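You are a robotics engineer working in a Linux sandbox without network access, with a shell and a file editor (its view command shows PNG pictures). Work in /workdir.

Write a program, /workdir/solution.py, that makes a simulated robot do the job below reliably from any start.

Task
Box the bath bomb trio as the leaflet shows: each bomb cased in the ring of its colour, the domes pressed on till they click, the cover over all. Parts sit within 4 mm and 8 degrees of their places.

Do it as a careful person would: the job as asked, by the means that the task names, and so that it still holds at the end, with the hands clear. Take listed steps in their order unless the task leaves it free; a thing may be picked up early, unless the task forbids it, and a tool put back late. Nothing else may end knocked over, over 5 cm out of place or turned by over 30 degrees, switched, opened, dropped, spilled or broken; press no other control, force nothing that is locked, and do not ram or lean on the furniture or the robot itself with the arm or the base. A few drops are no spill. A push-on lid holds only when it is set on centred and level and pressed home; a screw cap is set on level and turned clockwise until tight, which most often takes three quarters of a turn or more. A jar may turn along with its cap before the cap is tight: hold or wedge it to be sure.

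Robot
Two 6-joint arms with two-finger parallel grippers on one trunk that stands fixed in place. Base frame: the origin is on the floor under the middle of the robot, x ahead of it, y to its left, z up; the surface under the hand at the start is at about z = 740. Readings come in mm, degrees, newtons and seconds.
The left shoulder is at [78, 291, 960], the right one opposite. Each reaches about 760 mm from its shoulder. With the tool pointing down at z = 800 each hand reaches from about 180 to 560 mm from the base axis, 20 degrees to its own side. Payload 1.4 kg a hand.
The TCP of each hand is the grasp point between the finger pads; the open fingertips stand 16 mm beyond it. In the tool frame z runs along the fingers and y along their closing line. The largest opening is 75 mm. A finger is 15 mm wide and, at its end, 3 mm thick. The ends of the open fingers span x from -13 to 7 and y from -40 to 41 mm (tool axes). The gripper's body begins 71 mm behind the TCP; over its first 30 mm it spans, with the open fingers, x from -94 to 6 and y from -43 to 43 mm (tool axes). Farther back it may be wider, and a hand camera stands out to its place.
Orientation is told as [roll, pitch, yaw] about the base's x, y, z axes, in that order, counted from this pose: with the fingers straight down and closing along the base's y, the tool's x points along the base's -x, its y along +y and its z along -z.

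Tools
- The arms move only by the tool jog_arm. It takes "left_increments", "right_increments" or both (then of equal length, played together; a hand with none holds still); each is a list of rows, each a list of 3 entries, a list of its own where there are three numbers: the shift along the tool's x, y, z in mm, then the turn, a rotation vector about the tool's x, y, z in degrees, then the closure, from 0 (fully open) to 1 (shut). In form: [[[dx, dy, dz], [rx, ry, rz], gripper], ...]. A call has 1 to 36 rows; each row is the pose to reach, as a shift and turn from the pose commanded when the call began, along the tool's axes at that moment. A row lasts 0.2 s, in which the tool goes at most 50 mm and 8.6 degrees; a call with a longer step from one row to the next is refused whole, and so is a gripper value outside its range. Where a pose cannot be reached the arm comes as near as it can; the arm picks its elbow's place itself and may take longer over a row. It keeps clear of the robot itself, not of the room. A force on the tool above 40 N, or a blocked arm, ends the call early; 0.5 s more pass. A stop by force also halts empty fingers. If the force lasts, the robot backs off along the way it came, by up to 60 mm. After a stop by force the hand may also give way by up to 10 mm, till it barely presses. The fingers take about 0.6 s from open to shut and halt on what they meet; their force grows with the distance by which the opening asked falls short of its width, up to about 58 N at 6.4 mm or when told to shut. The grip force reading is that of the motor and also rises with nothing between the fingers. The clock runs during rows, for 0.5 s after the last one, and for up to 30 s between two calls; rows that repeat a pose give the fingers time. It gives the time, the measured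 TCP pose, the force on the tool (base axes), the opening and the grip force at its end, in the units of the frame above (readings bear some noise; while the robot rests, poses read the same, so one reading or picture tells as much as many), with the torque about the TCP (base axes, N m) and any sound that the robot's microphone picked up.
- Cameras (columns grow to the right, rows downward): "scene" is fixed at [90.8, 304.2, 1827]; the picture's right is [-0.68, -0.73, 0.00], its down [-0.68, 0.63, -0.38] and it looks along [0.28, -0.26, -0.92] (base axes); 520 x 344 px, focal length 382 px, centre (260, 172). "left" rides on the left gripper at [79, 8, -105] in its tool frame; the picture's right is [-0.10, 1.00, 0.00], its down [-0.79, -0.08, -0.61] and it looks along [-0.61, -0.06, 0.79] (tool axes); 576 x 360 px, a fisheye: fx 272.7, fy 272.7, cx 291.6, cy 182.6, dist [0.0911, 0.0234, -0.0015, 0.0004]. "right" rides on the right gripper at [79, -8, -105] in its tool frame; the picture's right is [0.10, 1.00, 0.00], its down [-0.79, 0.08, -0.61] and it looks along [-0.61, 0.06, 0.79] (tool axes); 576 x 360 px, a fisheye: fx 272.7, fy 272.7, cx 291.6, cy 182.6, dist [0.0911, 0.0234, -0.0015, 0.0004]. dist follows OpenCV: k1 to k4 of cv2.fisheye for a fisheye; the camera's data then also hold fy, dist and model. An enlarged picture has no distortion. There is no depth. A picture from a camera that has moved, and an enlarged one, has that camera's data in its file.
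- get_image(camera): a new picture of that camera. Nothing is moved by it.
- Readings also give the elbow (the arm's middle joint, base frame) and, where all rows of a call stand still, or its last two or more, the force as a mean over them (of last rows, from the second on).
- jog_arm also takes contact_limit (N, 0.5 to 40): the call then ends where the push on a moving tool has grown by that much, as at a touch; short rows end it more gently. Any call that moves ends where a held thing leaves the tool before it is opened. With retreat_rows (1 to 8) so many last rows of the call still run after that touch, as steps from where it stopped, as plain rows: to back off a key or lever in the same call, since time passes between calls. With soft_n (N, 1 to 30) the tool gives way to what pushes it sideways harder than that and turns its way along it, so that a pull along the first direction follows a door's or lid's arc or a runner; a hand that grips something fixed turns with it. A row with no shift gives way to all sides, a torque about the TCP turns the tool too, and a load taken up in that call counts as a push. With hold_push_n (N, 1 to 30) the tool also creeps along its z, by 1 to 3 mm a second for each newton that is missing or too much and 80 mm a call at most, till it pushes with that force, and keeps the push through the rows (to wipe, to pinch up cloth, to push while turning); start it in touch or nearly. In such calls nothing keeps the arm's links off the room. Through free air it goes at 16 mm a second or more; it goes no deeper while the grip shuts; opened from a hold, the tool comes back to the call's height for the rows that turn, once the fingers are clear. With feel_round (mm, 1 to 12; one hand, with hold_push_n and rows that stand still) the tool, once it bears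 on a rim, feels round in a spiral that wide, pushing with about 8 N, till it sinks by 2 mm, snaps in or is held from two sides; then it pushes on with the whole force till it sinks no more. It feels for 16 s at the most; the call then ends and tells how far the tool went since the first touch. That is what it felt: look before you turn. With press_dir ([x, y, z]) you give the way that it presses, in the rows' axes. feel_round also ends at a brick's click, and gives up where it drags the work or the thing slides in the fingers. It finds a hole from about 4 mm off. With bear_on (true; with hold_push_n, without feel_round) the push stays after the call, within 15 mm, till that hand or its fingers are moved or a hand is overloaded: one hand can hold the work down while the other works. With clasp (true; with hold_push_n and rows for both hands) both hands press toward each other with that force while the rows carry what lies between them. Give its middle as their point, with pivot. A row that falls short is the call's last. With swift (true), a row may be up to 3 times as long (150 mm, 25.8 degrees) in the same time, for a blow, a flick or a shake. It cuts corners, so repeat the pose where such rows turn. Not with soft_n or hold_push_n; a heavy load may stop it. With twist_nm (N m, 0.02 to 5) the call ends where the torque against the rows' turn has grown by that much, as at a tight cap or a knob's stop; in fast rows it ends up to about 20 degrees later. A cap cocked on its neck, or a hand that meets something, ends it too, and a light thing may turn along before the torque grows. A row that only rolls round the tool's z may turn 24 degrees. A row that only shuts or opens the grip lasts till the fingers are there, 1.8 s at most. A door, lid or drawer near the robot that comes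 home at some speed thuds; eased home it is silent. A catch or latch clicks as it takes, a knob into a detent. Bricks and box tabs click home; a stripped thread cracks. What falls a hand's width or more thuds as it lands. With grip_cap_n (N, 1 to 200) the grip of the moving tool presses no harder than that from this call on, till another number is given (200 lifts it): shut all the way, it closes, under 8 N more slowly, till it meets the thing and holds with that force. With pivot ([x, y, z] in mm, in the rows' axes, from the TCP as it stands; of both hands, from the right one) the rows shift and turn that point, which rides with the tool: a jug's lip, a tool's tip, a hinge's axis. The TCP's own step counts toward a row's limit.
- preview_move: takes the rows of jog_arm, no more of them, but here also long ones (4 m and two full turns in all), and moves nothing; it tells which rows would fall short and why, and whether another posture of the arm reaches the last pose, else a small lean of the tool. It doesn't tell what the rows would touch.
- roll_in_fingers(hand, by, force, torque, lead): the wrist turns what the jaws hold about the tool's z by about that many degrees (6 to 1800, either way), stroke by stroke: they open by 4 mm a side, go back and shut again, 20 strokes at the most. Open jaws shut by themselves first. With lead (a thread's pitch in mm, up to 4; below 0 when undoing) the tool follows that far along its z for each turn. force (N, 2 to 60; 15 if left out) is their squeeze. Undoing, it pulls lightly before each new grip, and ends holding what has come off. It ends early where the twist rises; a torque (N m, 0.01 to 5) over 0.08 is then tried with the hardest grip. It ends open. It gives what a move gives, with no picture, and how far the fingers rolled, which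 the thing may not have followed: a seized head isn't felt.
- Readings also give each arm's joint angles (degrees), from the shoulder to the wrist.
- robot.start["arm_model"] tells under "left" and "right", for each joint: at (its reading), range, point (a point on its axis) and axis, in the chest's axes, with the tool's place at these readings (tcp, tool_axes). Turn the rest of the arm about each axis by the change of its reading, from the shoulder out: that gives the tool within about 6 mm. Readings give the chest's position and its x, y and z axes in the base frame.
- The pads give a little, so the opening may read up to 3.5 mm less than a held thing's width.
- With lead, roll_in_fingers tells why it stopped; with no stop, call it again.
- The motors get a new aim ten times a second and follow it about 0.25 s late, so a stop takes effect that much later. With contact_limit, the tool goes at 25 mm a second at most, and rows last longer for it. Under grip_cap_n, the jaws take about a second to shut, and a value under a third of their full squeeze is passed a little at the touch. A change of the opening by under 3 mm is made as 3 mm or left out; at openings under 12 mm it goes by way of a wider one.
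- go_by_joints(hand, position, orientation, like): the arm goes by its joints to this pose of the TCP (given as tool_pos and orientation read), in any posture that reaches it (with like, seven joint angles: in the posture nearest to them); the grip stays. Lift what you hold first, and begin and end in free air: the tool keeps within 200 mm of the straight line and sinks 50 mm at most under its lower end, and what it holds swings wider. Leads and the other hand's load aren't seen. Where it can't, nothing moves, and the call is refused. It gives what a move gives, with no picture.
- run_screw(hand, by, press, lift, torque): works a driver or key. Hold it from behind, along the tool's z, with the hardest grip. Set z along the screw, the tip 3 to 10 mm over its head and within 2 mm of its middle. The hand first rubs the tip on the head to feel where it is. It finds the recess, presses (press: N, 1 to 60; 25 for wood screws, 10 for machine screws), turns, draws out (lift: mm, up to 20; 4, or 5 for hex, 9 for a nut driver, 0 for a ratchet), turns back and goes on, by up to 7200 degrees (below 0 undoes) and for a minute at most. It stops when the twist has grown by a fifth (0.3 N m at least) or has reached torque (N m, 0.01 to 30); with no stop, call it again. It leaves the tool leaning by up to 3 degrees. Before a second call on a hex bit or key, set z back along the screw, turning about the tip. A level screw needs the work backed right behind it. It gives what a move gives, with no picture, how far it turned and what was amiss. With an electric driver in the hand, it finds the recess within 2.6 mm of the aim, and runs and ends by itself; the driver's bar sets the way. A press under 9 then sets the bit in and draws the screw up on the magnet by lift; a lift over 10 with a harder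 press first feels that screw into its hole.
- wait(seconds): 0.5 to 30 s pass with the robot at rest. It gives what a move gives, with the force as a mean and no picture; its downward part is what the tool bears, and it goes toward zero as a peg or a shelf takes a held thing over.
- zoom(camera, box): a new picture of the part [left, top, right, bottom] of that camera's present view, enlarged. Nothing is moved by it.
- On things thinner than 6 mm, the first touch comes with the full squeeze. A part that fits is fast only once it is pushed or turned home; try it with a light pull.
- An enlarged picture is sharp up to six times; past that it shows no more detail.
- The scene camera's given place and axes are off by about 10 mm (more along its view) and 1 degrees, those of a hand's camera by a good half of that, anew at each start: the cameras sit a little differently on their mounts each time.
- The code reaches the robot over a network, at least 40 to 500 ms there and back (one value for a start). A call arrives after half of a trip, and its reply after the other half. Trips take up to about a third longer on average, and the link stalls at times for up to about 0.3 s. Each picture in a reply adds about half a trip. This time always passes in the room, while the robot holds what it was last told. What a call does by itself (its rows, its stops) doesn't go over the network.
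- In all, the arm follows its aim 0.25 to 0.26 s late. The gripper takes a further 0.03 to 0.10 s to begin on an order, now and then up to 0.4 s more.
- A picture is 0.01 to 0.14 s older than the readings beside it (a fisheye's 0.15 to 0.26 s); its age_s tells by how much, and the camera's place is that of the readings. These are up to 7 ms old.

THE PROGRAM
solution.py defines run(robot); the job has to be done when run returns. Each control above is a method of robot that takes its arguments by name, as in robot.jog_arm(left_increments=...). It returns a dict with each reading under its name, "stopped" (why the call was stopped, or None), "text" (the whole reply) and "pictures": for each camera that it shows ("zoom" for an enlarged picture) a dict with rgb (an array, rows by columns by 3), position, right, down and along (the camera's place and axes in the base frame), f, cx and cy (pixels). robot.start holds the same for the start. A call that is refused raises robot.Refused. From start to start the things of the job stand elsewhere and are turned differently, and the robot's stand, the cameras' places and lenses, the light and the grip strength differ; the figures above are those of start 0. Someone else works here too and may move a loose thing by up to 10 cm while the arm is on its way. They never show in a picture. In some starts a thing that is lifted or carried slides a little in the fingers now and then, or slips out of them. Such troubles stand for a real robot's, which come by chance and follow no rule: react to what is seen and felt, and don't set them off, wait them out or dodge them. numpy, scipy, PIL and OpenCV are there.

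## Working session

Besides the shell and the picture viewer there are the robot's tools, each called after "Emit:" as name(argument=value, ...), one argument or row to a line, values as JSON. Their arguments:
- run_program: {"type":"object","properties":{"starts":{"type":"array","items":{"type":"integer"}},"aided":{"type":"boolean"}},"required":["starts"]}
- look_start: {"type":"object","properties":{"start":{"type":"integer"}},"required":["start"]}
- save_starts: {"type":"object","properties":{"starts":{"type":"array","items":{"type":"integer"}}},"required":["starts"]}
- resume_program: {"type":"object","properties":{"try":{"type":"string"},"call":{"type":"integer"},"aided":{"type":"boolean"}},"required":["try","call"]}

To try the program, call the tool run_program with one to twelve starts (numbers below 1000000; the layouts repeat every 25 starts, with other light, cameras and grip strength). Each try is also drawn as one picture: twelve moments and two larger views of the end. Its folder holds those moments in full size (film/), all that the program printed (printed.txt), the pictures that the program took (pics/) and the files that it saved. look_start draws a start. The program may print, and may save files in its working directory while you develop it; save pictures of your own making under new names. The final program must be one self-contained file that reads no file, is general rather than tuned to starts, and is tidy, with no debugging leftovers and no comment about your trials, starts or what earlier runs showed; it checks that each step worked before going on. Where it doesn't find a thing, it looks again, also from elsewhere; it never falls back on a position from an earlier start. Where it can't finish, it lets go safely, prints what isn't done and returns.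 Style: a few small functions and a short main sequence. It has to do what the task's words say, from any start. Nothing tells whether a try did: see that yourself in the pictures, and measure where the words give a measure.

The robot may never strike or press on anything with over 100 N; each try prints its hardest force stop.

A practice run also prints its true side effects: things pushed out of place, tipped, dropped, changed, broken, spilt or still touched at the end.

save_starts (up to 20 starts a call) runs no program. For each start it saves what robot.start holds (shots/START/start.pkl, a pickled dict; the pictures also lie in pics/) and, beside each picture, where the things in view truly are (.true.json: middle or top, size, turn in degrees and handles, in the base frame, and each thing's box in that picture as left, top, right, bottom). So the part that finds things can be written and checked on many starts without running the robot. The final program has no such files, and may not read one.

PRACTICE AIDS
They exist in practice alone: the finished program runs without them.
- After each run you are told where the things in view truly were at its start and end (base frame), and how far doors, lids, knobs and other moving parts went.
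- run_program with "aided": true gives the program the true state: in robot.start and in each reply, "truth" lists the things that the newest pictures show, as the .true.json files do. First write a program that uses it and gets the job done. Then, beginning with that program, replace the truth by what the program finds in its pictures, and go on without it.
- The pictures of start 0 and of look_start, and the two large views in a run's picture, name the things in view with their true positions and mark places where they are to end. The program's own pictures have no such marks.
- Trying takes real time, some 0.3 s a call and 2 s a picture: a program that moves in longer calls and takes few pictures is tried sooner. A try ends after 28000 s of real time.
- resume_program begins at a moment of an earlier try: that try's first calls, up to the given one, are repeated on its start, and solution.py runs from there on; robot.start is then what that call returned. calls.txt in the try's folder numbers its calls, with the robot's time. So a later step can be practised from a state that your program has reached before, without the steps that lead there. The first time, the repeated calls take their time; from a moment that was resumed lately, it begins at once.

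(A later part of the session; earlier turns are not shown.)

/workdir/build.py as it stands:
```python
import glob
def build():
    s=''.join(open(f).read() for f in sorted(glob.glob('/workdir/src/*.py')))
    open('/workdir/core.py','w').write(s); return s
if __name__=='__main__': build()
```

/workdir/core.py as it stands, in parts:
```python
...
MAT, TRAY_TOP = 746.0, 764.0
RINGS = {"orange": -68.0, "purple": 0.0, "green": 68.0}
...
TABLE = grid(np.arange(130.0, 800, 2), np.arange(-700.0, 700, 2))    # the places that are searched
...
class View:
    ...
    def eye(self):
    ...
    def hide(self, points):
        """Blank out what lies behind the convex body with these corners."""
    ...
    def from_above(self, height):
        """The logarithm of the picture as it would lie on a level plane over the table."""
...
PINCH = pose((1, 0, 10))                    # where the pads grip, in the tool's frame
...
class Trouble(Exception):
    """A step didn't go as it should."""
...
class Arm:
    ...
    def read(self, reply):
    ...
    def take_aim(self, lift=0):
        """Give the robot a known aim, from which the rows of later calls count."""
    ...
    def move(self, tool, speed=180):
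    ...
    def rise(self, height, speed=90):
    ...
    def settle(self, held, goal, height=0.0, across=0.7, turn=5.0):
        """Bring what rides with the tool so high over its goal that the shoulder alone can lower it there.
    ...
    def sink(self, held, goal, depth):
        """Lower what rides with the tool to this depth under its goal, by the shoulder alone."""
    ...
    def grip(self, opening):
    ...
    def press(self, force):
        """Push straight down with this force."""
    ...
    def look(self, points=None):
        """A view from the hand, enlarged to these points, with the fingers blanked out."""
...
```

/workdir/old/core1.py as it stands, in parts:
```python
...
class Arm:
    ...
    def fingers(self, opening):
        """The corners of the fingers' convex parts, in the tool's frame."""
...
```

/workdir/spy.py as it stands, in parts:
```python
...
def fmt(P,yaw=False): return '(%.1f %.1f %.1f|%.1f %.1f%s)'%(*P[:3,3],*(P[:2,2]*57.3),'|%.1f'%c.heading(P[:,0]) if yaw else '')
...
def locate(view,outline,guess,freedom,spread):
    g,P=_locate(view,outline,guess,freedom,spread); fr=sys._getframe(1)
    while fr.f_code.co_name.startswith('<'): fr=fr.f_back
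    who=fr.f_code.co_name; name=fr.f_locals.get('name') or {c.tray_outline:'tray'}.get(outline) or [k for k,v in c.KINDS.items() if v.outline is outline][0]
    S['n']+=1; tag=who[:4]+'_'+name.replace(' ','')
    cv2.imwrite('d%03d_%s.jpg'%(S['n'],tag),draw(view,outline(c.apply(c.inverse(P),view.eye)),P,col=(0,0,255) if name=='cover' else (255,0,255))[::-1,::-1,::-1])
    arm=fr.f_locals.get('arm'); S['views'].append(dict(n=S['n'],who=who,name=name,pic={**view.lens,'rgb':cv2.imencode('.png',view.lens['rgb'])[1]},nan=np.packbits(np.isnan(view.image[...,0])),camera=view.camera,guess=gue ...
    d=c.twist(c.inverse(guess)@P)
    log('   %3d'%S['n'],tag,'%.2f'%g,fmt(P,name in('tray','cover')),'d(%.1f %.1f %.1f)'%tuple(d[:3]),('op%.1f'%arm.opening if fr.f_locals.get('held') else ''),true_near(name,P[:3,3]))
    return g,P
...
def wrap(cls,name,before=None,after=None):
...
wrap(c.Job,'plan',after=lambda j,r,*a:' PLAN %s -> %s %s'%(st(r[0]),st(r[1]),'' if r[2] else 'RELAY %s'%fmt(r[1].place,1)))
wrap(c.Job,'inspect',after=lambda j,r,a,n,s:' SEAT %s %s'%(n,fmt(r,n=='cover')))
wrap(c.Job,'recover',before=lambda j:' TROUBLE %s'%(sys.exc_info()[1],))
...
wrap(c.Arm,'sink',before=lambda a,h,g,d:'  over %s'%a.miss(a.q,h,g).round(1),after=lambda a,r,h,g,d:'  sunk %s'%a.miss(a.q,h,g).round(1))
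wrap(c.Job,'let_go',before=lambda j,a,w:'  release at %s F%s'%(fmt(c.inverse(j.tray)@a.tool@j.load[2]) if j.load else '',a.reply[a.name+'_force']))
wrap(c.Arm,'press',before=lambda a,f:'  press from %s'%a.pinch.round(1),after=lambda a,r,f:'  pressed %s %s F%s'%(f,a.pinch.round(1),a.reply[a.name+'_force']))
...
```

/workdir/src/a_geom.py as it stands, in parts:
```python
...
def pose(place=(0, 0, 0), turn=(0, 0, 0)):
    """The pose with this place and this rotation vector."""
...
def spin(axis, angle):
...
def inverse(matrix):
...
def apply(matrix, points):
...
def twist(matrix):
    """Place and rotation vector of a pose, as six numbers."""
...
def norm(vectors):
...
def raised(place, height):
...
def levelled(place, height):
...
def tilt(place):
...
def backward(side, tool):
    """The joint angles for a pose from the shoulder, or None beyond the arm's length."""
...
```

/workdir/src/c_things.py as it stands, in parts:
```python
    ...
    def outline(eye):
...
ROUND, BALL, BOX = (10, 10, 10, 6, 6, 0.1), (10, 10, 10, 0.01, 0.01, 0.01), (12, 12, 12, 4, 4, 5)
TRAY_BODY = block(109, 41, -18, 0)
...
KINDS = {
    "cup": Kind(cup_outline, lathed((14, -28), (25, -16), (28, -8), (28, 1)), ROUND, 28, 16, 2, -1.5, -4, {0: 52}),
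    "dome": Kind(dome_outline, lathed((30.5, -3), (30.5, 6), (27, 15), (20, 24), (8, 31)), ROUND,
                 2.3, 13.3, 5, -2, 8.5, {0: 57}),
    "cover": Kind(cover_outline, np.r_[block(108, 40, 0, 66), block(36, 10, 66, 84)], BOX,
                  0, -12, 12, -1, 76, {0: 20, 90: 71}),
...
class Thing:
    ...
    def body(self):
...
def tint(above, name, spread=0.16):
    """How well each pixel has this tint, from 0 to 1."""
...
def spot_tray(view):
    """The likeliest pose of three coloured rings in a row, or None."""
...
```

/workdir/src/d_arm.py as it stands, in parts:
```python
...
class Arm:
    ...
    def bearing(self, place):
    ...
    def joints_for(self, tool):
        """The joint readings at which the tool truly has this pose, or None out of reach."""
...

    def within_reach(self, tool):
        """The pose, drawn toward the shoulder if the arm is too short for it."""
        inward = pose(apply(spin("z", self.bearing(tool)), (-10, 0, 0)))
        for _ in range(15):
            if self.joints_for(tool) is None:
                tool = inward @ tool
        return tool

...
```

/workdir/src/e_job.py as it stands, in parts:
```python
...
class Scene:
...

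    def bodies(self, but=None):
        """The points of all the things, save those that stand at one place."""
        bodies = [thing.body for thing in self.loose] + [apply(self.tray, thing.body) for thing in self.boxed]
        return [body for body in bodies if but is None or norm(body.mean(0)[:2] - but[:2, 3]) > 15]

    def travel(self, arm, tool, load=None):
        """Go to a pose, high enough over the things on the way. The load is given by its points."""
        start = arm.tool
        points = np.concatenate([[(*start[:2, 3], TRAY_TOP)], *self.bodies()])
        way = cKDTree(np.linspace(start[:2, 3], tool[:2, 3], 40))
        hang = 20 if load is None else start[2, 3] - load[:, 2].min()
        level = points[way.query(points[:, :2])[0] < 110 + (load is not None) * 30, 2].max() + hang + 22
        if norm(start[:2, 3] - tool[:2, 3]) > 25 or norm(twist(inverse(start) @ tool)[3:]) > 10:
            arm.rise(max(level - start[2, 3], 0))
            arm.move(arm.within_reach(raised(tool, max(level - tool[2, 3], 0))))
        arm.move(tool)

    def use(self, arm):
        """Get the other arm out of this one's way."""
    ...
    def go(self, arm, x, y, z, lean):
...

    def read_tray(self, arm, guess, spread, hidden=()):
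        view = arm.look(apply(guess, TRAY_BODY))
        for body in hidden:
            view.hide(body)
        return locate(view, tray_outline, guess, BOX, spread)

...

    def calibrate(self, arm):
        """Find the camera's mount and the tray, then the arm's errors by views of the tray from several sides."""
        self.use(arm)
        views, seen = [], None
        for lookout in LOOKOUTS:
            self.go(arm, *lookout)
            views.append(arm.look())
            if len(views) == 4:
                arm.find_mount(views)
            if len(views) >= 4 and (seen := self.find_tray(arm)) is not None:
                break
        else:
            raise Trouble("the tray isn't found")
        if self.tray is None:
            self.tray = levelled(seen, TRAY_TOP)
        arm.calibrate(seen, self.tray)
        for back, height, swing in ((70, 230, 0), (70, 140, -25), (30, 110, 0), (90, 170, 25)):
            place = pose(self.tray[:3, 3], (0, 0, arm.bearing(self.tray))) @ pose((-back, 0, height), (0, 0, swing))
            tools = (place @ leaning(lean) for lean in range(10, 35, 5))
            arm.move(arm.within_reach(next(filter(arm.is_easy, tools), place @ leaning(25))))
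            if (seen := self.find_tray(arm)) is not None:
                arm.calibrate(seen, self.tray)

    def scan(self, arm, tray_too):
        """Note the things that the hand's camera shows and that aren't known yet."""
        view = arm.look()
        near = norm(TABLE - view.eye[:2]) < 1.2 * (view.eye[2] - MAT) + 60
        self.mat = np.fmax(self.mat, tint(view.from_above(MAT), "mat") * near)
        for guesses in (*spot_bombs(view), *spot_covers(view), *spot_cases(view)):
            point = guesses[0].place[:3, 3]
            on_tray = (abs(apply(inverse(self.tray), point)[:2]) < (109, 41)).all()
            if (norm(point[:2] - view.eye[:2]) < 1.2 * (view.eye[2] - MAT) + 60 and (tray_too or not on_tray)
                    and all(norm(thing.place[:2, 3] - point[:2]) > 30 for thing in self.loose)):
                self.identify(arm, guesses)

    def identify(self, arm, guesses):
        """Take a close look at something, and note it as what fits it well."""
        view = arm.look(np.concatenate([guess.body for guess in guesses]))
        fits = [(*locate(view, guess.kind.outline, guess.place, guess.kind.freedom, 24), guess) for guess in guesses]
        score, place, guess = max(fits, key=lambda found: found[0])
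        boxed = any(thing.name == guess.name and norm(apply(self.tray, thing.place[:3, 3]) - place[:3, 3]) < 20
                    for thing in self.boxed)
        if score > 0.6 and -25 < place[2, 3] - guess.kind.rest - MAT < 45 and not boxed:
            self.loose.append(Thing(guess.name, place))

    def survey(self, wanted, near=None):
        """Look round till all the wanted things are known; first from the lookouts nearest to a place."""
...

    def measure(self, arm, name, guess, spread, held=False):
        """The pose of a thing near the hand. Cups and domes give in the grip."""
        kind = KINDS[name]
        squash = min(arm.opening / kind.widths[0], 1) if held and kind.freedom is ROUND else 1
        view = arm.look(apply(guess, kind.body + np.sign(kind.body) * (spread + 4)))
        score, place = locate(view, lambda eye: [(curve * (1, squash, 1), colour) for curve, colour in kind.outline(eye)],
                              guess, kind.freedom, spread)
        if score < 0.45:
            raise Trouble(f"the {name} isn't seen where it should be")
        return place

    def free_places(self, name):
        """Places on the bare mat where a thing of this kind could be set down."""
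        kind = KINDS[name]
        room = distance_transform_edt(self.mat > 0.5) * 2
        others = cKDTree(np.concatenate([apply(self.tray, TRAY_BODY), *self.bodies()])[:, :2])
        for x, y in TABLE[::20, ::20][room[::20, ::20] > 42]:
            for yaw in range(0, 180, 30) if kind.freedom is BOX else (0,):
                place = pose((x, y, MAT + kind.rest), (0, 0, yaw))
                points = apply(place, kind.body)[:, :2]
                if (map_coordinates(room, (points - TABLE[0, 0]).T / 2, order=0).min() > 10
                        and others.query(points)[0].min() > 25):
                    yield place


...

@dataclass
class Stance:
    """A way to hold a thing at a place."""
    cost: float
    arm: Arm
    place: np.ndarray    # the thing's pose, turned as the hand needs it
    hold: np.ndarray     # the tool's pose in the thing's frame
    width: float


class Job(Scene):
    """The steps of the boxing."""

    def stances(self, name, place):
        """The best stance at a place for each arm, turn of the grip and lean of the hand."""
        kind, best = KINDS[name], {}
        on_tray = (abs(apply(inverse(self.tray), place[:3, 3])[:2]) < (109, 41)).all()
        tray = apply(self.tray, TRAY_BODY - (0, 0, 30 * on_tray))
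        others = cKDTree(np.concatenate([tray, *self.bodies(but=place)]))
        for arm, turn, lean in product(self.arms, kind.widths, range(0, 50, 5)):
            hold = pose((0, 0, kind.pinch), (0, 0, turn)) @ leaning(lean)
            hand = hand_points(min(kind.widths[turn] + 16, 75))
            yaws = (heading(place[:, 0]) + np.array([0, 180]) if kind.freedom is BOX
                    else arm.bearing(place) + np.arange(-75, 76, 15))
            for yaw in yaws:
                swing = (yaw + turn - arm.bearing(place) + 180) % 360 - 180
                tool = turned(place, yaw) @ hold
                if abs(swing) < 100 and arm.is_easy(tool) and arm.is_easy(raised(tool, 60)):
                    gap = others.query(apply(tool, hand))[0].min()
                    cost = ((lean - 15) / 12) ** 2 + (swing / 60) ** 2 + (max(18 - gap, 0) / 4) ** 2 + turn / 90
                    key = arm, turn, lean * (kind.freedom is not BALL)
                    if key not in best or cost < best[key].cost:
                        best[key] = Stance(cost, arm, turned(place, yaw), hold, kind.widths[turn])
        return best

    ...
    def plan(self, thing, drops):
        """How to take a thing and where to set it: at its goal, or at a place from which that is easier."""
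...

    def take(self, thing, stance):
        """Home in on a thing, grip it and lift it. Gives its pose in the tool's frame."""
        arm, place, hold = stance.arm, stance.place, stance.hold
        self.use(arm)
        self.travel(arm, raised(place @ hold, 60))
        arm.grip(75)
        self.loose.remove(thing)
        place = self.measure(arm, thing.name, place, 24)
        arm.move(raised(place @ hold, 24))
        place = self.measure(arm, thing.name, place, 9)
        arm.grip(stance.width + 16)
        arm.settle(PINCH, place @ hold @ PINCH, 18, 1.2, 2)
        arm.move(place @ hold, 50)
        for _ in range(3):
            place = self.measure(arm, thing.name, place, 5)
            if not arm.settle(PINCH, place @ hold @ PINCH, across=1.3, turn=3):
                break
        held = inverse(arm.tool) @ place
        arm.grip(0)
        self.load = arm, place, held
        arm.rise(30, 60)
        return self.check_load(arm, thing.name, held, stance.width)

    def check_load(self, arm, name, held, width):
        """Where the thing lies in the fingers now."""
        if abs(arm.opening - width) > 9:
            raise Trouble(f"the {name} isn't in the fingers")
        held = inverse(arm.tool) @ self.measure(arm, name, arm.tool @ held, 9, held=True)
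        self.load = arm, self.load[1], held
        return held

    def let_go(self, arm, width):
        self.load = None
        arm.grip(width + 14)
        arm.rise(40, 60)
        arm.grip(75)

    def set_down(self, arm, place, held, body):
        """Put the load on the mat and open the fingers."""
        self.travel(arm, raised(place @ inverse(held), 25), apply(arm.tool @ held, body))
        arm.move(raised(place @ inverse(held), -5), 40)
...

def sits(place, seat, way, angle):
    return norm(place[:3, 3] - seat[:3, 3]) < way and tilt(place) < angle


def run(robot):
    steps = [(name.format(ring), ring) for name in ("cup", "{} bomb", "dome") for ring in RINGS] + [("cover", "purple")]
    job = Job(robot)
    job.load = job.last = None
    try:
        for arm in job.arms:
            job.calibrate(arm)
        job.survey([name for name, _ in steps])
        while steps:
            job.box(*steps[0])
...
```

```bash
cd /workdir && python3 - <<'E'
s=open('src/e_job.py').read()
def rep(a,b):
    global s
    assert s.count(a)==1,(s.count(a),a); s=s.replace(a,b)
def between(a,b,new):
    global s
    i=s.index(a); j=s.index(b,i); s=s[:i]+new+s[j:]
between('    def bodies(','    def travel(','''    def things(self):
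        return self.loose + [Thing(thing.name, self.tray @ thing.place) for thing in self.boxed]

    def on_tray(self, place):
        return (abs((inverse(self.tray) @ place)[:2, 3]) < (109, 41)).all()

''')
rep('''        points = np.concatenate([[(*start[:2, 3], TRAY_TOP)], *self.bodies()])''','''        points = np.concatenate([[(*start[:2, 3], TRAY_TOP)], *(thing.body for thing in self.things())])''')
rep('''        hang = 20 if load is None else start[2, 3] - load[:, 2].min()''','''        hang = 20 if load is None else start[2, 3] - load.body[:, 2].min()''')
rep('''high enough over the things on the way. The load is given by its points."""''','''high enough over the things on the way."""''')
between('    def read_tray(','    def calibrate(','''    def read_tray(self, arm, guess, spread, things):
        view = arm.look(apply(guess, TRAY_BODY))
        for thing in things:
            if thing.name != "cover":
                view.hide(thing.body)
        return locate(view, tray_outline, guess, BOX, spread)

    def find_tray(self, arm):
        """The tray's pose, if this arm's camera shows it anywhere."""
        guess = spot_tray(arm.look())
        if guess is not None:
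            score, seen = self.read_tray(arm, guess, 20, [Thing(thing.name, guess @ thing.place) for thing in self.boxed])
            if score > 0.7 and abs(seen[2, 3] - TRAY_TOP) < 70:
                return seen
        return None

    def see_tray(self, arm, part):
        """Measure the tray under a part. Corrects the arm by it, or the tray's known place if it has been moved."""
        score, seen = self.read_tray(arm, self.tray, 9, [*self.things(), part])
        if score < (0.45 if part.name == "cover" else 0.6):
            seen = self.find_tray(arm)
        if seen is None:
            raise Trouble("the tray isn't seen where it was")
        off = twist(inverse(self.tray) @ seen)
        if norm(off[:2]) > 15 or abs(off[5]) > 4:
            self.tray = levelled(seen, TRAY_TOP)
        return arm.calibrate(seen, self.tray)

''')
rep('''            on_tray = (abs(apply(inverse(self.tray), point)[:2]) < (109, 41)).all()
            if (norm(point[:2] - view.eye[:2]) < 1.2 * (view.eye[2] - MAT) + 60 and (tray_too or not on_tray)
''','''            if (norm(point[:2] - view.eye[:2]) < radius and (tray_too or not self.on_tray(guesses[0].place))
''')
rep('''        near = norm(TABLE - view.eye[:2]) < 1.2 * (view.eye[2] - MAT) + 60
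        self.mat = np.fmax(self.mat, tint(view.from_above(MAT), "mat") * near)''','''        radius = 1.3 * (view.eye[2] - MAT)
        self.mat = np.fmax(self.mat, tint(view.from_above(MAT), "mat") * (norm(TABLE - view.eye[:2]) < radius))''')
between('        boxed = any(','            self.loose.append(Thing(guess','''        known = any(thing.name == guess.name and norm(thing.place[:3, 3] - place[:3, 3]) < 25 for thing in self.things())
        if score > 0.6 and -25 < place[2, 3] - guess.kind.rest - MAT < 45 and not known:
''')
between('    def measure(','    def free_places(','''    def measure(self, arm, thing, spread, held=False):
        """Take a thing's place from a close look; one that isn't there is forgotten. Cups and domes give in the grip."""
        kind = thing.kind
        squash = (1, min(arm.opening / kind.widths[0], 1) if held and kind.freedom is ROUND else 1, 1)
        view = arm.look(apply(thing.place, kind.body + np.sign(kind.body) * (spread + 4)))
        score, thing.place = locate(view, lambda eye: [(curve * squash, colour) for curve, colour in kind.outline(eye)],
                                    thing.place, kind.freedom, spread)
        if score < 0.45:
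            self.loose = [other for other in self.loose if other is not thing]
            raise Trouble(f"the {thing.name} isn't seen where it should be")

''')
rep('''*self.bodies()])[:, :2])''','''*(thing.body for thing in self.things())])[:, :2])''')
rep('''    """The steps of the boxing."""
''','''    """The steps of the boxing."""

    def __init__(self, robot):
        super().__init__(robot)
        self.load = None     # the thing in the fingers, its pose in the tool's frame, and how it was taken
        self.last = None     # where the last thing was handled
        self.failures = 0
        self.chance = np.random.default_rng(0)
''')
between('        on_tray = (abs(apply(inverse(self.tray), place','        for arm, turn, lean','''        bodies = [thing.body for thing in self.things() if norm(thing.place[:2, 3] - place[:2, 3]) > 15]
        others = cKDTree(np.concatenate([apply(self.tray, TRAY_BODY - (0, 0, 30 * self.on_tray(place))), *bodies]))
''')
rep('''                    key = arm, turn''','''                    cost += self.failures * self.chance.uniform(0, 3)
                    key = arm, turn''')
between('    def take(','def sits(','''    def take(self, thing, stance):
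        """Home in on a thing, grip it and lift it."""
        arm, hold, thing.place = stance.arm, stance.hold, stance.place
        self.use(arm)
        self.travel(arm, raised(thing.place @ hold, 60))
        self.measure(arm, thing, 24)
        arm.move(raised(thing.place @ hold, 22))
        self.measure(arm, thing, 9)
        arm.grip(stance.width + 16)
        arm.settle(PINCH, raised(thing.place @ hold @ PINCH, 22), across=1.3, turn=2)
        arm.move(thing.place @ hold, 50)
        for _ in range(3):
            self.measure(arm, thing, 5)
            if not arm.settle(PINCH, thing.place @ hold @ PINCH, across=1.3, turn=2):
                break
        self.loose.remove(thing)
        stance.place = thing.place
        self.load = Load(thing, inverse(arm.tool) @ thing.place, stance)
        arm.grip(0)
        arm.rise(30, 60)
        self.check_load()

    def check_load(self):
        """See that the thing is still in the fingers, and how it lies there."""
        thing, arm = self.load.thing, self.load.stance.arm
        if abs(arm.opening - self.load.stance.width) > 9:
            raise Trouble(f"the {thing.name} isn't in the fingers")
        thing.place = arm.tool @ self.load.held
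        self.measure(arm, thing, 9, held=True)
        self.load.held = inverse(arm.tool) @ thing.place

    def let_go(self):
        thing, arm = self.load.thing, self.load.stance.arm
        thing.place, self.load = arm.tool @ self.load.held, None
        self.loose.append(thing)
        arm.grip(arm.opening + 15)
        arm.rise(40, 60)
        arm.grip(75)

    def set_down(self, place):
        """Put the load down and open the fingers."""
        arm, tool = self.load.stance.arm, place @ inverse(self.load.held)
        self.travel(arm, raised(tool, 25), self.load.thing)
        arm.move(raised(tool, -4), 40)
        self.let_go()

    def put(self, stance):
        """Bring the load over its seat, line it up by sight, lower it and let go."""
        arm, load, kind = stance.arm, self.load, self.load.thing.kind
        seat = inverse(self.tray) @ stance.place
        self.travel(arm, raised(stance.place @ inverse(load.held), 70 if kind.freedom is BOX else 50), load.thing)
        for height in (kind.entry + 18, kind.entry + 4, None, None, None):
            self.check_load()
            goal = self.see_tray(arm, load.thing) @ seat
            if height:
                arm.move(raised(goal @ inverse(load.held), height), 60)
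            if (height or 0) < kind.entry + 5:
                moved = arm.settle(load.held, raised(goal, kind.entry), 4, turn=0.3 if kind.freedom is BOX else 5)
                if not height and not moved:
                    break
        arm.sink(load.held, raised(goal, kind.entry), min(4, kind.entry - kind.release))
        if kind.entry - kind.release > 4:
            arm.move(raised(goal @ inverse(load.held), kind.release), 25)
        self.let_go()

    def sits(self, arm, thing, seat):
        """Whether a look shows the thing level in its seat."""
        self.measure(arm, thing, 12)
        in_hand = inverse(arm.tool) @ thing.place
        place = inverse(self.see_tray(arm, thing)) @ arm.tool @ in_hand
        thing.place = self.tray @ place
        return norm(place[:3, 3] - seat[:3, 3]) < 3 and tilt(place) < 5

    def press_home(self, dome):
        """Press on a dome's top with the fingertips till it clicks. Gives the arm that did."""
        stance = min(self.stances("dome", dome.place).values(), key=lambda stance: stance.cost)
        arm, tips, top = stance.arm, pose((4, 0, 16)), stance.place @ stance.hold
        self.use(arm)
        self.travel(arm, raised(top, 50))
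        self.measure(arm, dome, 12)
        top[:3, 3] = dome.place[:3, 3] + (0, 0, 28)
        arm.grip(20)
        arm.move(raised(top @ inverse(tips), 6), 60)
        arm.settle(tips, top, 5, 1.0)
        arm.heard = ""
        for force in (24, 32):
            if not arm.heard:
                arm.press(force)
        dome.clicked = dome.clicked or bool(arm.heard)
        arm.take_aim(lift=30)
        arm.grip(75)
        return arm

    def try_to_box(self, name, seat):
        """One go at getting a thing into its seat. Gives the thing if it sits there now."""
        self.survey([name], self.last)
        things = [thing for thing in self.loose if thing.name == name]
        if not things:
            raise Trouble(f"no {name} is found")
        thing = min(things, key=lambda thing: norm(thing.place[:2, 3] - (self.tray @ seat)[:2, 3]))
        self.last = thing.place
        pick, drop, direct = self.plan(thing, self.stances(name, self.tray @ seat))
        self.take(thing, pick)
        if thing.kind.freedom is BALL:
            self.load.held[:3, :3] = drop.hold[:3, :3].T
        if not direct:
            self.set_down(drop.place)
            return None
        self.put(drop)
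        if not self.sits(drop.arm, thing, seat):
            raise Trouble(f"the {name} doesn't sit right")
        if name == "dome" and not (self.sits(self.press_home(thing), thing, seat) and thing.clicked):
            raise Trouble("the dome isn't home")
        return thing

    def recover(self):
        """After a trouble: put back what is still held, and bring the hands up."""
        if self.load and self.load.stance.arm.opening > 12:
            self.set_down(self.load.stance.place)
        self.load = None
        for arm in self.arms:
            arm.rise(max(860 - arm.tool[2, 3], 0))
            arm.grip(75)

    def box(self, name, ring):
        seat = pose((RINGS[ring], 0, KINDS[name].seat))
        self.failures = 0
        for _ in range(8):
            try:
                if thing := self.try_to_box(name, seat):
                    self.loose.remove(thing)
                    self.boxed.append(Thing(name, seat))
                    return
            except Trouble as trouble:
                print(f"{name}, {ring} ring: {trouble}")
                self.failures += 1
                self.recover()
        raise Trouble(f"the {name} won't go into its place")


''')
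between('def sits(place','def run(','')
rep('''    job.load = job.last = None
''','')
rep('''class Job(Scene):''','''@dataclass
class Load:
    """A thing in the fingers."""
    thing: Thing
    held: np.ndarray     # its pose in the tool's frame
    stance: Stance       # how and where it was taken


class Job(Scene):''')
rep('''        self.load = None     # the thing in the fingers, its pose in the tool's frame, and how it was taken
''','''        self.load = None
''')
open('src/e_job.py','w').write(s)
s=open('src/c_things.py').read()
rep('''    place: np.ndarray

''','''    place: np.ndarray
    clicked: bool = False

''')
open('src/c_things.py','w').write(s)
s=open('spy.py').read()
rep("name=fr.f_locals.get('name') or","name=(fr.f_locals['thing'].name if who=='measure' else None) or")
rep("wrap(c.Job,'inspect',after=lambda j,r,a,n,s:' SEAT %s %s'%(n,fmt(r,n=='cover')))","wrap(c.Job,'sits',after=lambda j,r,a,t,s:' SEAT %s %s %s'%(t.name,fmt(c.inverse(s)@c.inverse(j.tray)@t.place,t.name=='cover'),r))")
rep("before=lambda j,a,w:'  release at %s F%s'%(fmt(c.inverse(j.tray)@a.tool@j.load[2]) if j.load else '',a.reply[a.name+'_force']))","before=lambda j:'  release at %s'%(fmt(c.inverse(j.tray)@j.load.stance.arm.tool@j.load.held)))")
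open('spy.py','w').write(s)
E
python3 build.py; python3 -c "import spy"
```

```text
(no output)
```

Emit:
run_program(
  starts=[0,21],
  aided=true,
)

```text
start 0: the program ran to its end; ended at 19 s after 9 calls; force stops 0; side effects: none; picture: runs/020_start0/film.png
truly, at the start (base frame, mm): gift tray middle [363.0, -28.0, 755.0], turned -154.0 degrees; case cup middle [295.0, 159.0, 760.0], turned 153.0 degrees; small bath bomb middle [576.0, 327.0, 762.0], turned 104.0 degrees; case cup middle [345.0, 434.0, 757.0], turned 153.0 degrees; small bath bomb middle [444.0, 347.0, 768.0], turned 59.0 degrees; case cup middle [309.0, 319.0, 760.0], turned 38.0 degrees; small bath bomb middle [399.0, 180.0, 772.0], turned -90.0 degrees; ribboned cover middle [552.0, -366.0, 788.0], turned -170.0 degrees; case dome middle [327.0, -163.0, 762.0], turned 105.0 degrees; case dome middle [307.0, -260.0, 762.0], turned 80.0 degrees; case dome middle [352.0, -363.0, 762.0], turned 115.0 degrees; bath bomb board middle [399.0, -10.0, 747.0], turned -90.0 degrees; bath bomb leaflet middle [697.0, 21.0, 873.0], turned -85.0 degrees
truly, at the end (base frame, mm): gift tray middle [363.0, -28.0, 755.0], turned -154.0 degrees; case cup middle [295.0, 159.0, 760.0], turned 153.0 degrees; small bath bomb middle [576.0, 327.0, 762.0], turned 104.0 degrees; case cup middle [345.0, 434.0, 757.0], turned 153.0 degrees; small bath bomb middle [444.0, 347.0, 768.0], turned 59.0 degrees; case cup middle [309.0, 319.0, 760.0], turned 38.0 degrees; small bath bomb middle [399.0, 180.0, 772.0], turned -90.0 degrees; ribboned cover middle [552.0, -366.0, 788.0], turned -170.0 degrees; case dome middle [327.0, -163.0, 762.0], turned 105.0 degrees; case dome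 middle [307.0, -260.0, 762.0], turned 80.0 degrees; case dome middle [352.0, -363.0, 762.0], turned 115.0 degrees
Stopped: the left hand can't reach there. Not done: cup (orange ring), cup (purple ring), cup (green ring), orange bomb (orange ring), purple bomb (purple ring), green bomb (green ring), dome (orange ring), dome (purple ring), dome (green ring), cover (purple ring)

start 21: the program ran to its end; ended at 19 s after 11 calls; force stops 0; side effects: none; picture: runs/020_start21/film.png
truly, at the start (base frame, mm): gift tray middle [374.0, 37.0, 755.0], turned 0.0 degrees; case cup middle [542.0, 113.0, 760.0], turned -174.0 degrees; small bath bomb middle [541.0, 396.0, 768.0], turned 31.0 degrees; case cup middle [451.0, 410.0, 760.0], turned -21.0 degrees; small bath bomb middle [353.0, 428.0, 768.0], turned -179.0 degrees; case cup middle [575.0, 466.0, 754.0], turned 171.0 degrees; small bath bomb middle [399.0, 125.0, 768.0], turned -162.0 degrees; ribboned cover middle [512.0, -242.0, 788.0], turned -92.0 degrees; case dome middle [283.0, -94.0, 762.0], turned -29.0 degrees; case dome middle [288.0, -245.0, 762.0], turned -41.0 degrees; case dome middle [473.0, -455.0, 756.0], turned 44.0 degrees; bath bomb board middle [391.0, 45.0, 747.0], turned -90.0 degrees
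truly, at the end (base frame, mm): gift tray middle [374.0, 37.0, 755.0], turned 0.0 degrees; case cup middle [542.0, 113.0, 760.0], turned -174.0 degrees; small bath bomb middle [541.0, 396.0, 768.0], turned 31.0 degrees; case cup middle [451.0, 410.0, 760.0], turned -21.0 degrees; small bath bomb middle [353.0, 428.0, 768.0], turned -179.0 degrees; case cup middle [575.0, 466.0, 754.0], turned 171.0 degrees; small bath bomb middle [399.0, 125.0, 768.0], turned -162.0 degrees; ribboned cover middle [512.0, -242.0, 788.0], turned -92.0 degrees; case dome middle [283.0, -94.0, 762.0], turned -29.0 degrees; case dome middle [288.0, -245.0, 762.0], turned -41.0 degrees; case dome middle [473.0, -455.0, 756.0], turned 44.0 degrees
Stopped: the left hand can't reach there. Not done: cup (orange ring), cup (purple ring), cup (green ring), orange bomb (orange ring), purple bomb (purple ring), green bomb (green ring), dome (orange ring), dome (purple ring), dome (green ring), cover (purple ring)
```

```bash
cd /workdir && python3 - <<'E'
s=open('src/d_arm.py').read()
i=s.index('    def within_reach'); j=s.index('    def calibrate')
s=s[:i]+'''    def within_reach(self, tool):
        """The pose, with the fingers leaning as much farther out as the arm needs to get there."""
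        radial = pose(tool[:3, 3], (0, 0, self.bearing(tool)))
        tools = (radial @ spin("y", -lean) @ inverse(radial) @ tool for lean in range(0, 30, 2))
        return next((leant for leant in tools if self.joints_for(leant) is not None), tool)

'''+s[j:]
open('src/d_arm.py','w').write(s)
E
python3 build.py; python3 - <<'E'
from dbg import *
for x,y,z,l in c.LOOKOUTS+[c.PARK]:
    print(x,y,z,l,c.backward(1,c.inverse(c.pose((60,300,960)))@c.pose((x,y,z))@c.spin('y',180-l)))
E
```

```text
260 400 990 -3 [-21.59   0.67 102.25  79.87  91.1  -21.57]
420 420 1010 0 [-16.54  38.18  46.43  95.39  90.   -16.54]
400 140 1020 0 [22.62 37.49 45.16 97.35 90.   22.62]
260 130 990 -3 [33.94  7.74 94.63 80.12 88.33 33.9 ]
540 420 1010 12 None
340 270 980 0 [ 5.29 11.61 91.76 76.63 90.    5.29]
330 540 960 0 [-37.39  27.79  74.44  77.77  90.   -37.39]
440 270 1020 8 [ 4.28 29.57 57.02 85.43 90.6   4.24]
250 280 1000 -8 [  4.45  -0.95 102.92  86.01  89.38   4.41]
250 450 1000 0 [-32.66   1.35  98.68  79.96  90.   -32.66]
```

```bash
cd /workdir; ls; cat src/a_geom.py src/b_view.py
```

```text
__pycache__
an1.py
build.py
cam.py
col.py
core.py
dbg.py
dev.py
exp.py
fing.py
fitk.py
fitk2.py
fitk3.py
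geo1.py
kin.py
lab.py
montage.py
mv.py
mv2.py
old
pics
plot.py
pnp.py
pnp2.py
rec.py
runs
sh.py
shots
show_starts.py
solution.py
spy.py
src
start0
t1.py
t10.py
t11.py
t2.py
t3.py
t4.py
t5.py
t6.py
t7.py
t8.py
t9.py
truecam009.pkl
truths.py
v
"""Box the bath bomb trio: cups into the rings, bombs by colour, domes pressed on, cover over all.

Lengths are in mm and angles in degrees. A pose is a 4 x 4 matrix. The arms' readings are
corrected by sightings of the tray, and every grasp and placement is steered by the hand's camera.
"""
from dataclasses import dataclass
from itertools import product

import cv2
import numpy as np
from scipy.ndimage import distance_transform_edt, map_coordinates, maximum_filter
from scipy.spatial import cKDTree
from scipy.spatial.transform import Rotation

SIDE = {"left": 1, "right": -1}
MAT, TRAY_TOP = 746.0, 764.0
RINGS = {"orange": -68.0, "purple": 0.0, "green": 68.0}


# ---------------------------------------------------------------- geometry

def pose(place=(0, 0, 0), turn=(0, 0, 0)):
    """The pose with this place and this rotation vector."""
    matrix = np.eye(4)
    matrix[:3, :3] = cv2.Rodrigues(np.radians(np.array(turn, float)))[0]
    matrix[:3, 3] = place
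    return matrix


def spin(axis, angle):
    return pose(turn=np.eye(3)["xyz".index(axis)] * angle)


def inverse(matrix):
    return np.linalg.inv(matrix)


def apply(matrix, points):
    return np.asarray(points, float) @ matrix[:3, :3].T + matrix[:3, 3]


def twist(matrix):
    """Place and rotation vector of a pose, as six numbers."""
    return np.r_[matrix[:3, 3], np.degrees(cv2.Rodrigues(matrix[:3, :3].copy())[0].ravel())]


def heading(vector):
    return np.degrees(np.arctan2(vector[1], vector[0]))


def norm(vectors):
    return np.linalg.norm(vectors, axis=-1)


def raised(place, height):
    return pose((0, 0, height)) @ place


def turned(place, yaw):
    """The pose turned about its own z axis, till its x axis points toward this heading."""
    return place @ spin("z", heading(spin("z", yaw)[:3, 0] @ place[:3, :3]))


def levelled(place, height):
    return pose((*place[:2, 3], height), (0, 0, heading(place[:, 0])))


def tilt(place):
    return np.degrees(np.arccos(min(place[2, 2], 1)))


def grid(*axes):
    return np.stack(np.meshgrid(*axes, indexing="ij"), -1)


def circle(radius, height=0.0, count=60):
    """Points and tangents of a level circle; a negative radius runs the other way round."""
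    angle = np.linspace(0, 2 * np.pi, count, endpoint=False)
    cos, sin = np.cos(angle), np.sin(angle)
    points = np.c_[abs(radius) * cos, abs(radius) * sin, np.full(count, height)]
    return np.stack([points, points + np.sign(radius) * np.c_[-sin, cos, 0 * cos]], 1)


def segment(start, end, pitch=2.0):
    """Points and tangents of a straight edge, short of its ends."""
    length = norm(np.subtract(end, start))
    along = np.subtract(end, start) / length
    points = start + along * np.arange(2, length - 1.9, pitch)[:, None]
    return np.stack([points, points + along], 1)


def slope_of(function, at, step=1e-3):
    base = function(at)
    return np.stack([(function(at + nudge) - base) / step for nudge in step * np.eye(len(at))], -1)


DOWN = spin("y", 180)
JOINT_LOW = np.array([-144, -84, 24, -84, 6, -114.0])
JOINT_HIGH = np.array([169, 114, 171, 84, 174, 114.0])


def forward(side, q):
    """The tool's pose, from the shoulder, at the joint angles q."""
    return (spin("z", -side * q[0]) @ pose((20, 0, 0), (0, q[1], 0)) @ pose((0, 0, 264), (0, q[2], 0))
            @ pose((-60, 0, 245), (0, q[3], 0)) @ pose((0, 0, 74.1), (-side * (q[4] - 90), 0, 0))
            @ spin("z", -side * q[5]) @ pose((44, 0, 166.2)))


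def backward(side, tool):
    """The joint angles for a pose from the shoulder, or None beyond the arm's length."""
    wrist = apply(tool, (-44, 0, -166.2))
    swing = heading(wrist)
    local = spin("z", -swing) @ tool
    pitch = np.arctan2(local[0, 2], local[2, 2]) % (2 * np.pi)
    yaw, roll = -np.arcsin(local[1, 2]), np.arctan2(local[1, 0], local[1, 1])
    out, up = norm(wrist[:2]) - 20 - 74.1 * np.sin(pitch), wrist[2] - 74.1 * np.cos(pitch)
    upper, fore = 264.0, np.hypot(60, 245)
    cosine = (out ** 2 + up ** 2 - upper ** 2 - fore ** 2) / (2 * upper * fore)
    if abs(cosine) > 1:
        return None
    bend = np.arccos(cosine)
    shoulder = np.arctan2(out, up) - np.arctan2(fore * np.sin(bend), upper + fore * cosine)
    elbow = bend + np.arctan2(60, 245)
    angles = np.degrees([shoulder, elbow, pitch - shoulder - elbow, -side * yaw, -side * roll])
    return np.r_[-side * swing, angles + (0, 0, 0, 90, 0)]


# ---------------------------------------------------------------- pictures

TABLE = grid(np.arange(130.0, 800, 2), np.arange(-700.0, 700, 2))    # the places that are searched
STEP = np.sign(np.arange(-7.0, 8))[None] * np.hanning(17)[1:-1] / 3.5


def camera_pose(picture):
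    left, _, right = np.linalg.svd(np.array([picture["right"], picture["down"], picture["along"]], float).T)
    matrix = pose(picture["position"])
    matrix[:3, :3] = left @ right
    return matrix


def sample(image, pixels):
    """The image between its pixels; not a number outside it."""
    return cv2.remap(image, pixels.clip(-9, 9999).astype(np.float32), None, cv2.INTER_LINEAR,
                     borderValue=(np.nan,) * 3)


class View:
    """A picture with the pose of the camera that took it."""

    def __init__(self, picture, camera):
        self.lens, self.camera = picture, camera
        self.image = cv2.GaussianBlur(picture["rgb"].astype(np.float32), (0, 0), 0.7) + 8

    @property
    def eye(self):
        return self.camera[:3, 3]

    def project(self, points):
        local = (np.asarray(points, float) - self.eye) @ self.camera[:3, :3]
        lens = self.lens
        if lens.get("model") == "fisheye":
            off_axis = norm(local[..., :2]) + 1e-9
            angle = np.arctan2(off_axis, local[..., 2])
            scale = angle * np.polyval([*lens["dist"][::-1], 1], angle ** 2) / off_axis
        else:
            scale = 1 / np.maximum(local[..., 2], 1.0)
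        return local[..., :2] * scale[..., None] * lens["f"] + (lens["cx"] - 0.5, lens["cy"] - 0.5)

    def hide(self, points):
        """Blank out what lies behind the convex body with these corners."""
        between = (points[:, None] + points[None]).reshape(-1, 3) / 2
        hull = cv2.convexHull(self.project(between).clip(-5000, 5000).astype(np.int32))
        cv2.fillConvexPoly(self.image, hull, (np.nan,) * 3)

    def from_above(self, height):
        """The logarithm of the picture as it would lie on a level plane over the table."""
        return np.log(sample(self.image, self.project(np.dstack([TABLE, np.full(TABLE.shape[:2], height)]))))

    def slide(self, point, height):
        """The point at this height that looks the same from here."""
        return self.eye + (point - self.eye) * (height - self.eye[2]) / (point[2] - self.eye[2])

    def across(self, curve):
        """A curve's pixels, a step of 1 mm to its left, and the steps that shifts along x, y and z make."""
        pixels = self.project(curve)
        tangent = pixels[:, 1] - pixels[:, 0]
        shifts = self.project(curve[:, :1] + np.eye(3)) - pixels[:, :1]
        scale = np.sqrt((shifts ** 2).sum((1, 2)) / 2) / (norm(tangent) + 1e-9)
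        return pixels[:, :1], (tangent[:, ::-1] * (1, -1) * scale[:, None])[:, None], shifts

    def likeness(self, curve, colours, offsets):
        """How well the curve lies on edges when it is shifted by each of these offsets."""
        pixels, left, shifts = self.across(curve)
        pixels = pixels + offsets @ shifts
        rise = np.log(sample(self.image, pixels + 1.1 * left) / sample(self.image, pixels - 1.1 * left))
        return np.nan_to_num(strength_of(rise, colours)).clip(0, 0.7).mean(0)

    def edges(self, curve, colours, reach):
        """Look across a curve for the step whose colour is stronger on its left.

        Gives each point's way to the step in mm, the step's strength, and how a shift of the
        point shortens that way."""
        pixels, left, shifts = self.across(curve)
        pitch = max(0.1, 0.3 / np.median(norm(left)))
        steps = np.arange(-int(reach / pitch) - 8, int(reach / pitch) + 9) * pitch
        profile = sample(self.image, pixels + left * steps[:, None])
        light = np.nan_to_num(profile, nan=100).mean((1, 2), keepdims=True)
        hue_only = abs(colours.sum(1))[:, None, None] < 1e-6
        rise = cv2.filter2D(np.where(hue_only, np.log(profile), profile / light), -1, STEP)[:, 7:-7]
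        rise = strength_of(rise, colours)
        seen = np.isfinite(rise[:, rise.shape[1] // 2])
        rise = np.nan_to_num(rise)
        best = (rise * (1 - 0.4 * (steps[7:-7] / reach) ** 2)).argmax(1).clip(1, rise.shape[1] - 2)
        before, peak, after = (rise[np.arange(len(best)), best + k] for k in (-1, 0, 1))
        fraction = ((before - after) / np.minimum(2 * (before + after - 2 * peak), -1e-6)).clip(-1, 1)
        return (steps[7 + best] + fraction * pitch, np.where(seen, peak, np.nan),
                (shifts * left).sum(2) / (norm(left) ** 2 + 1e-9))


def strength_of(rise, colours):
    return (rise * colours[:, None, :3]).sum(2) + norm(rise) * colours[:, 3:]


def traced(view, outline, place):
    """The curve of a thing's outline as the view would show it, and the colour of each point's edge."""
    parts = outline(apply(inverse(place), view.eye))
    return (apply(place, np.concatenate([points for points, _ in parts])),
            np.concatenate([np.tile(colour, (len(points), 1)) for points, colour in parts]))


def fit(view, outline, start, freedom, reaches):
    """Move an outline onto the view's edges; gives the share of it that lies on an edge, and its pose."""
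    place = start
    stiffness = np.diag(1 / np.square(freedom))
    for reach in reaches:
        curve, colours = traced(view, outline, place)
        way, strength, pull = view.edges(curve, colours, reach)
        design = np.c_[pull, np.radians(np.cross(curve[:, 0] - place[:3, 3], pull))]
        so_far = np.r_[place[:3, 3] - start[:3, 3], twist(place @ inverse(start))[3:]]
        step = np.zeros(6)
        for slack in reach * np.array([1, 0.6, 0.4, 0.25, 0.2, 0.2]):
            weight = np.nan_to_num(strength).clip(0, 1) / (1 + ((way - design @ step) / slack) ** 2) ** 2 / slack ** 2
            step = np.linalg.solve(design.T * weight @ design + stiffness,
                                   design.T * weight @ way - stiffness @ so_far)
        place = pose(place[:3, 3] + step[:3], step[3:]) @ pose(-place[:3, 3]) @ place
    seen = np.isfinite(strength)
    good = (strength[seen] > 0.4) & (abs(way - design @ step)[seen] < 0.45)
    return good.sum() / max(seen.sum(), 0.25 * len(seen)), place


def locate(view, outline, guess, freedom, spread):
    """The best fit of an outline from the likeliest places within so many mm of a guess."""
    sight = guess[:3, 3] - view.eye
    axes = np.linalg.svd(sight[None])[2]
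    aside = np.arange(-spread, spread + 0.1, 1.5)
    depths = 0.035 * norm(sight) * np.arange(-9, 10)
    offsets = grid(depths[abs(depths) <= spread], aside, aside).reshape(-1, 3) @ axes
    curve, colours = traced(view, outline, guess)
    likeness = view.likeness(curve[::3], colours[::3], offsets)
    fits = [fit(view, outline, guess, freedom, (4, 2.5, 1.5, 1, 1))]
    while len(fits) < 5 and max(score for score, _ in fits) < 0.9:
        offset = offsets[likeness.argmax()]
        likeness[norm(offsets - offset) < 3] = 0
        fits.append(fit(view, outline, pose(offset) @ guess, freedom, (2 + len(fits) % 2 * 4, 4, 2.5, 1.5, 1, 1)))
    return max(fits, key=lambda found: found[0])
```

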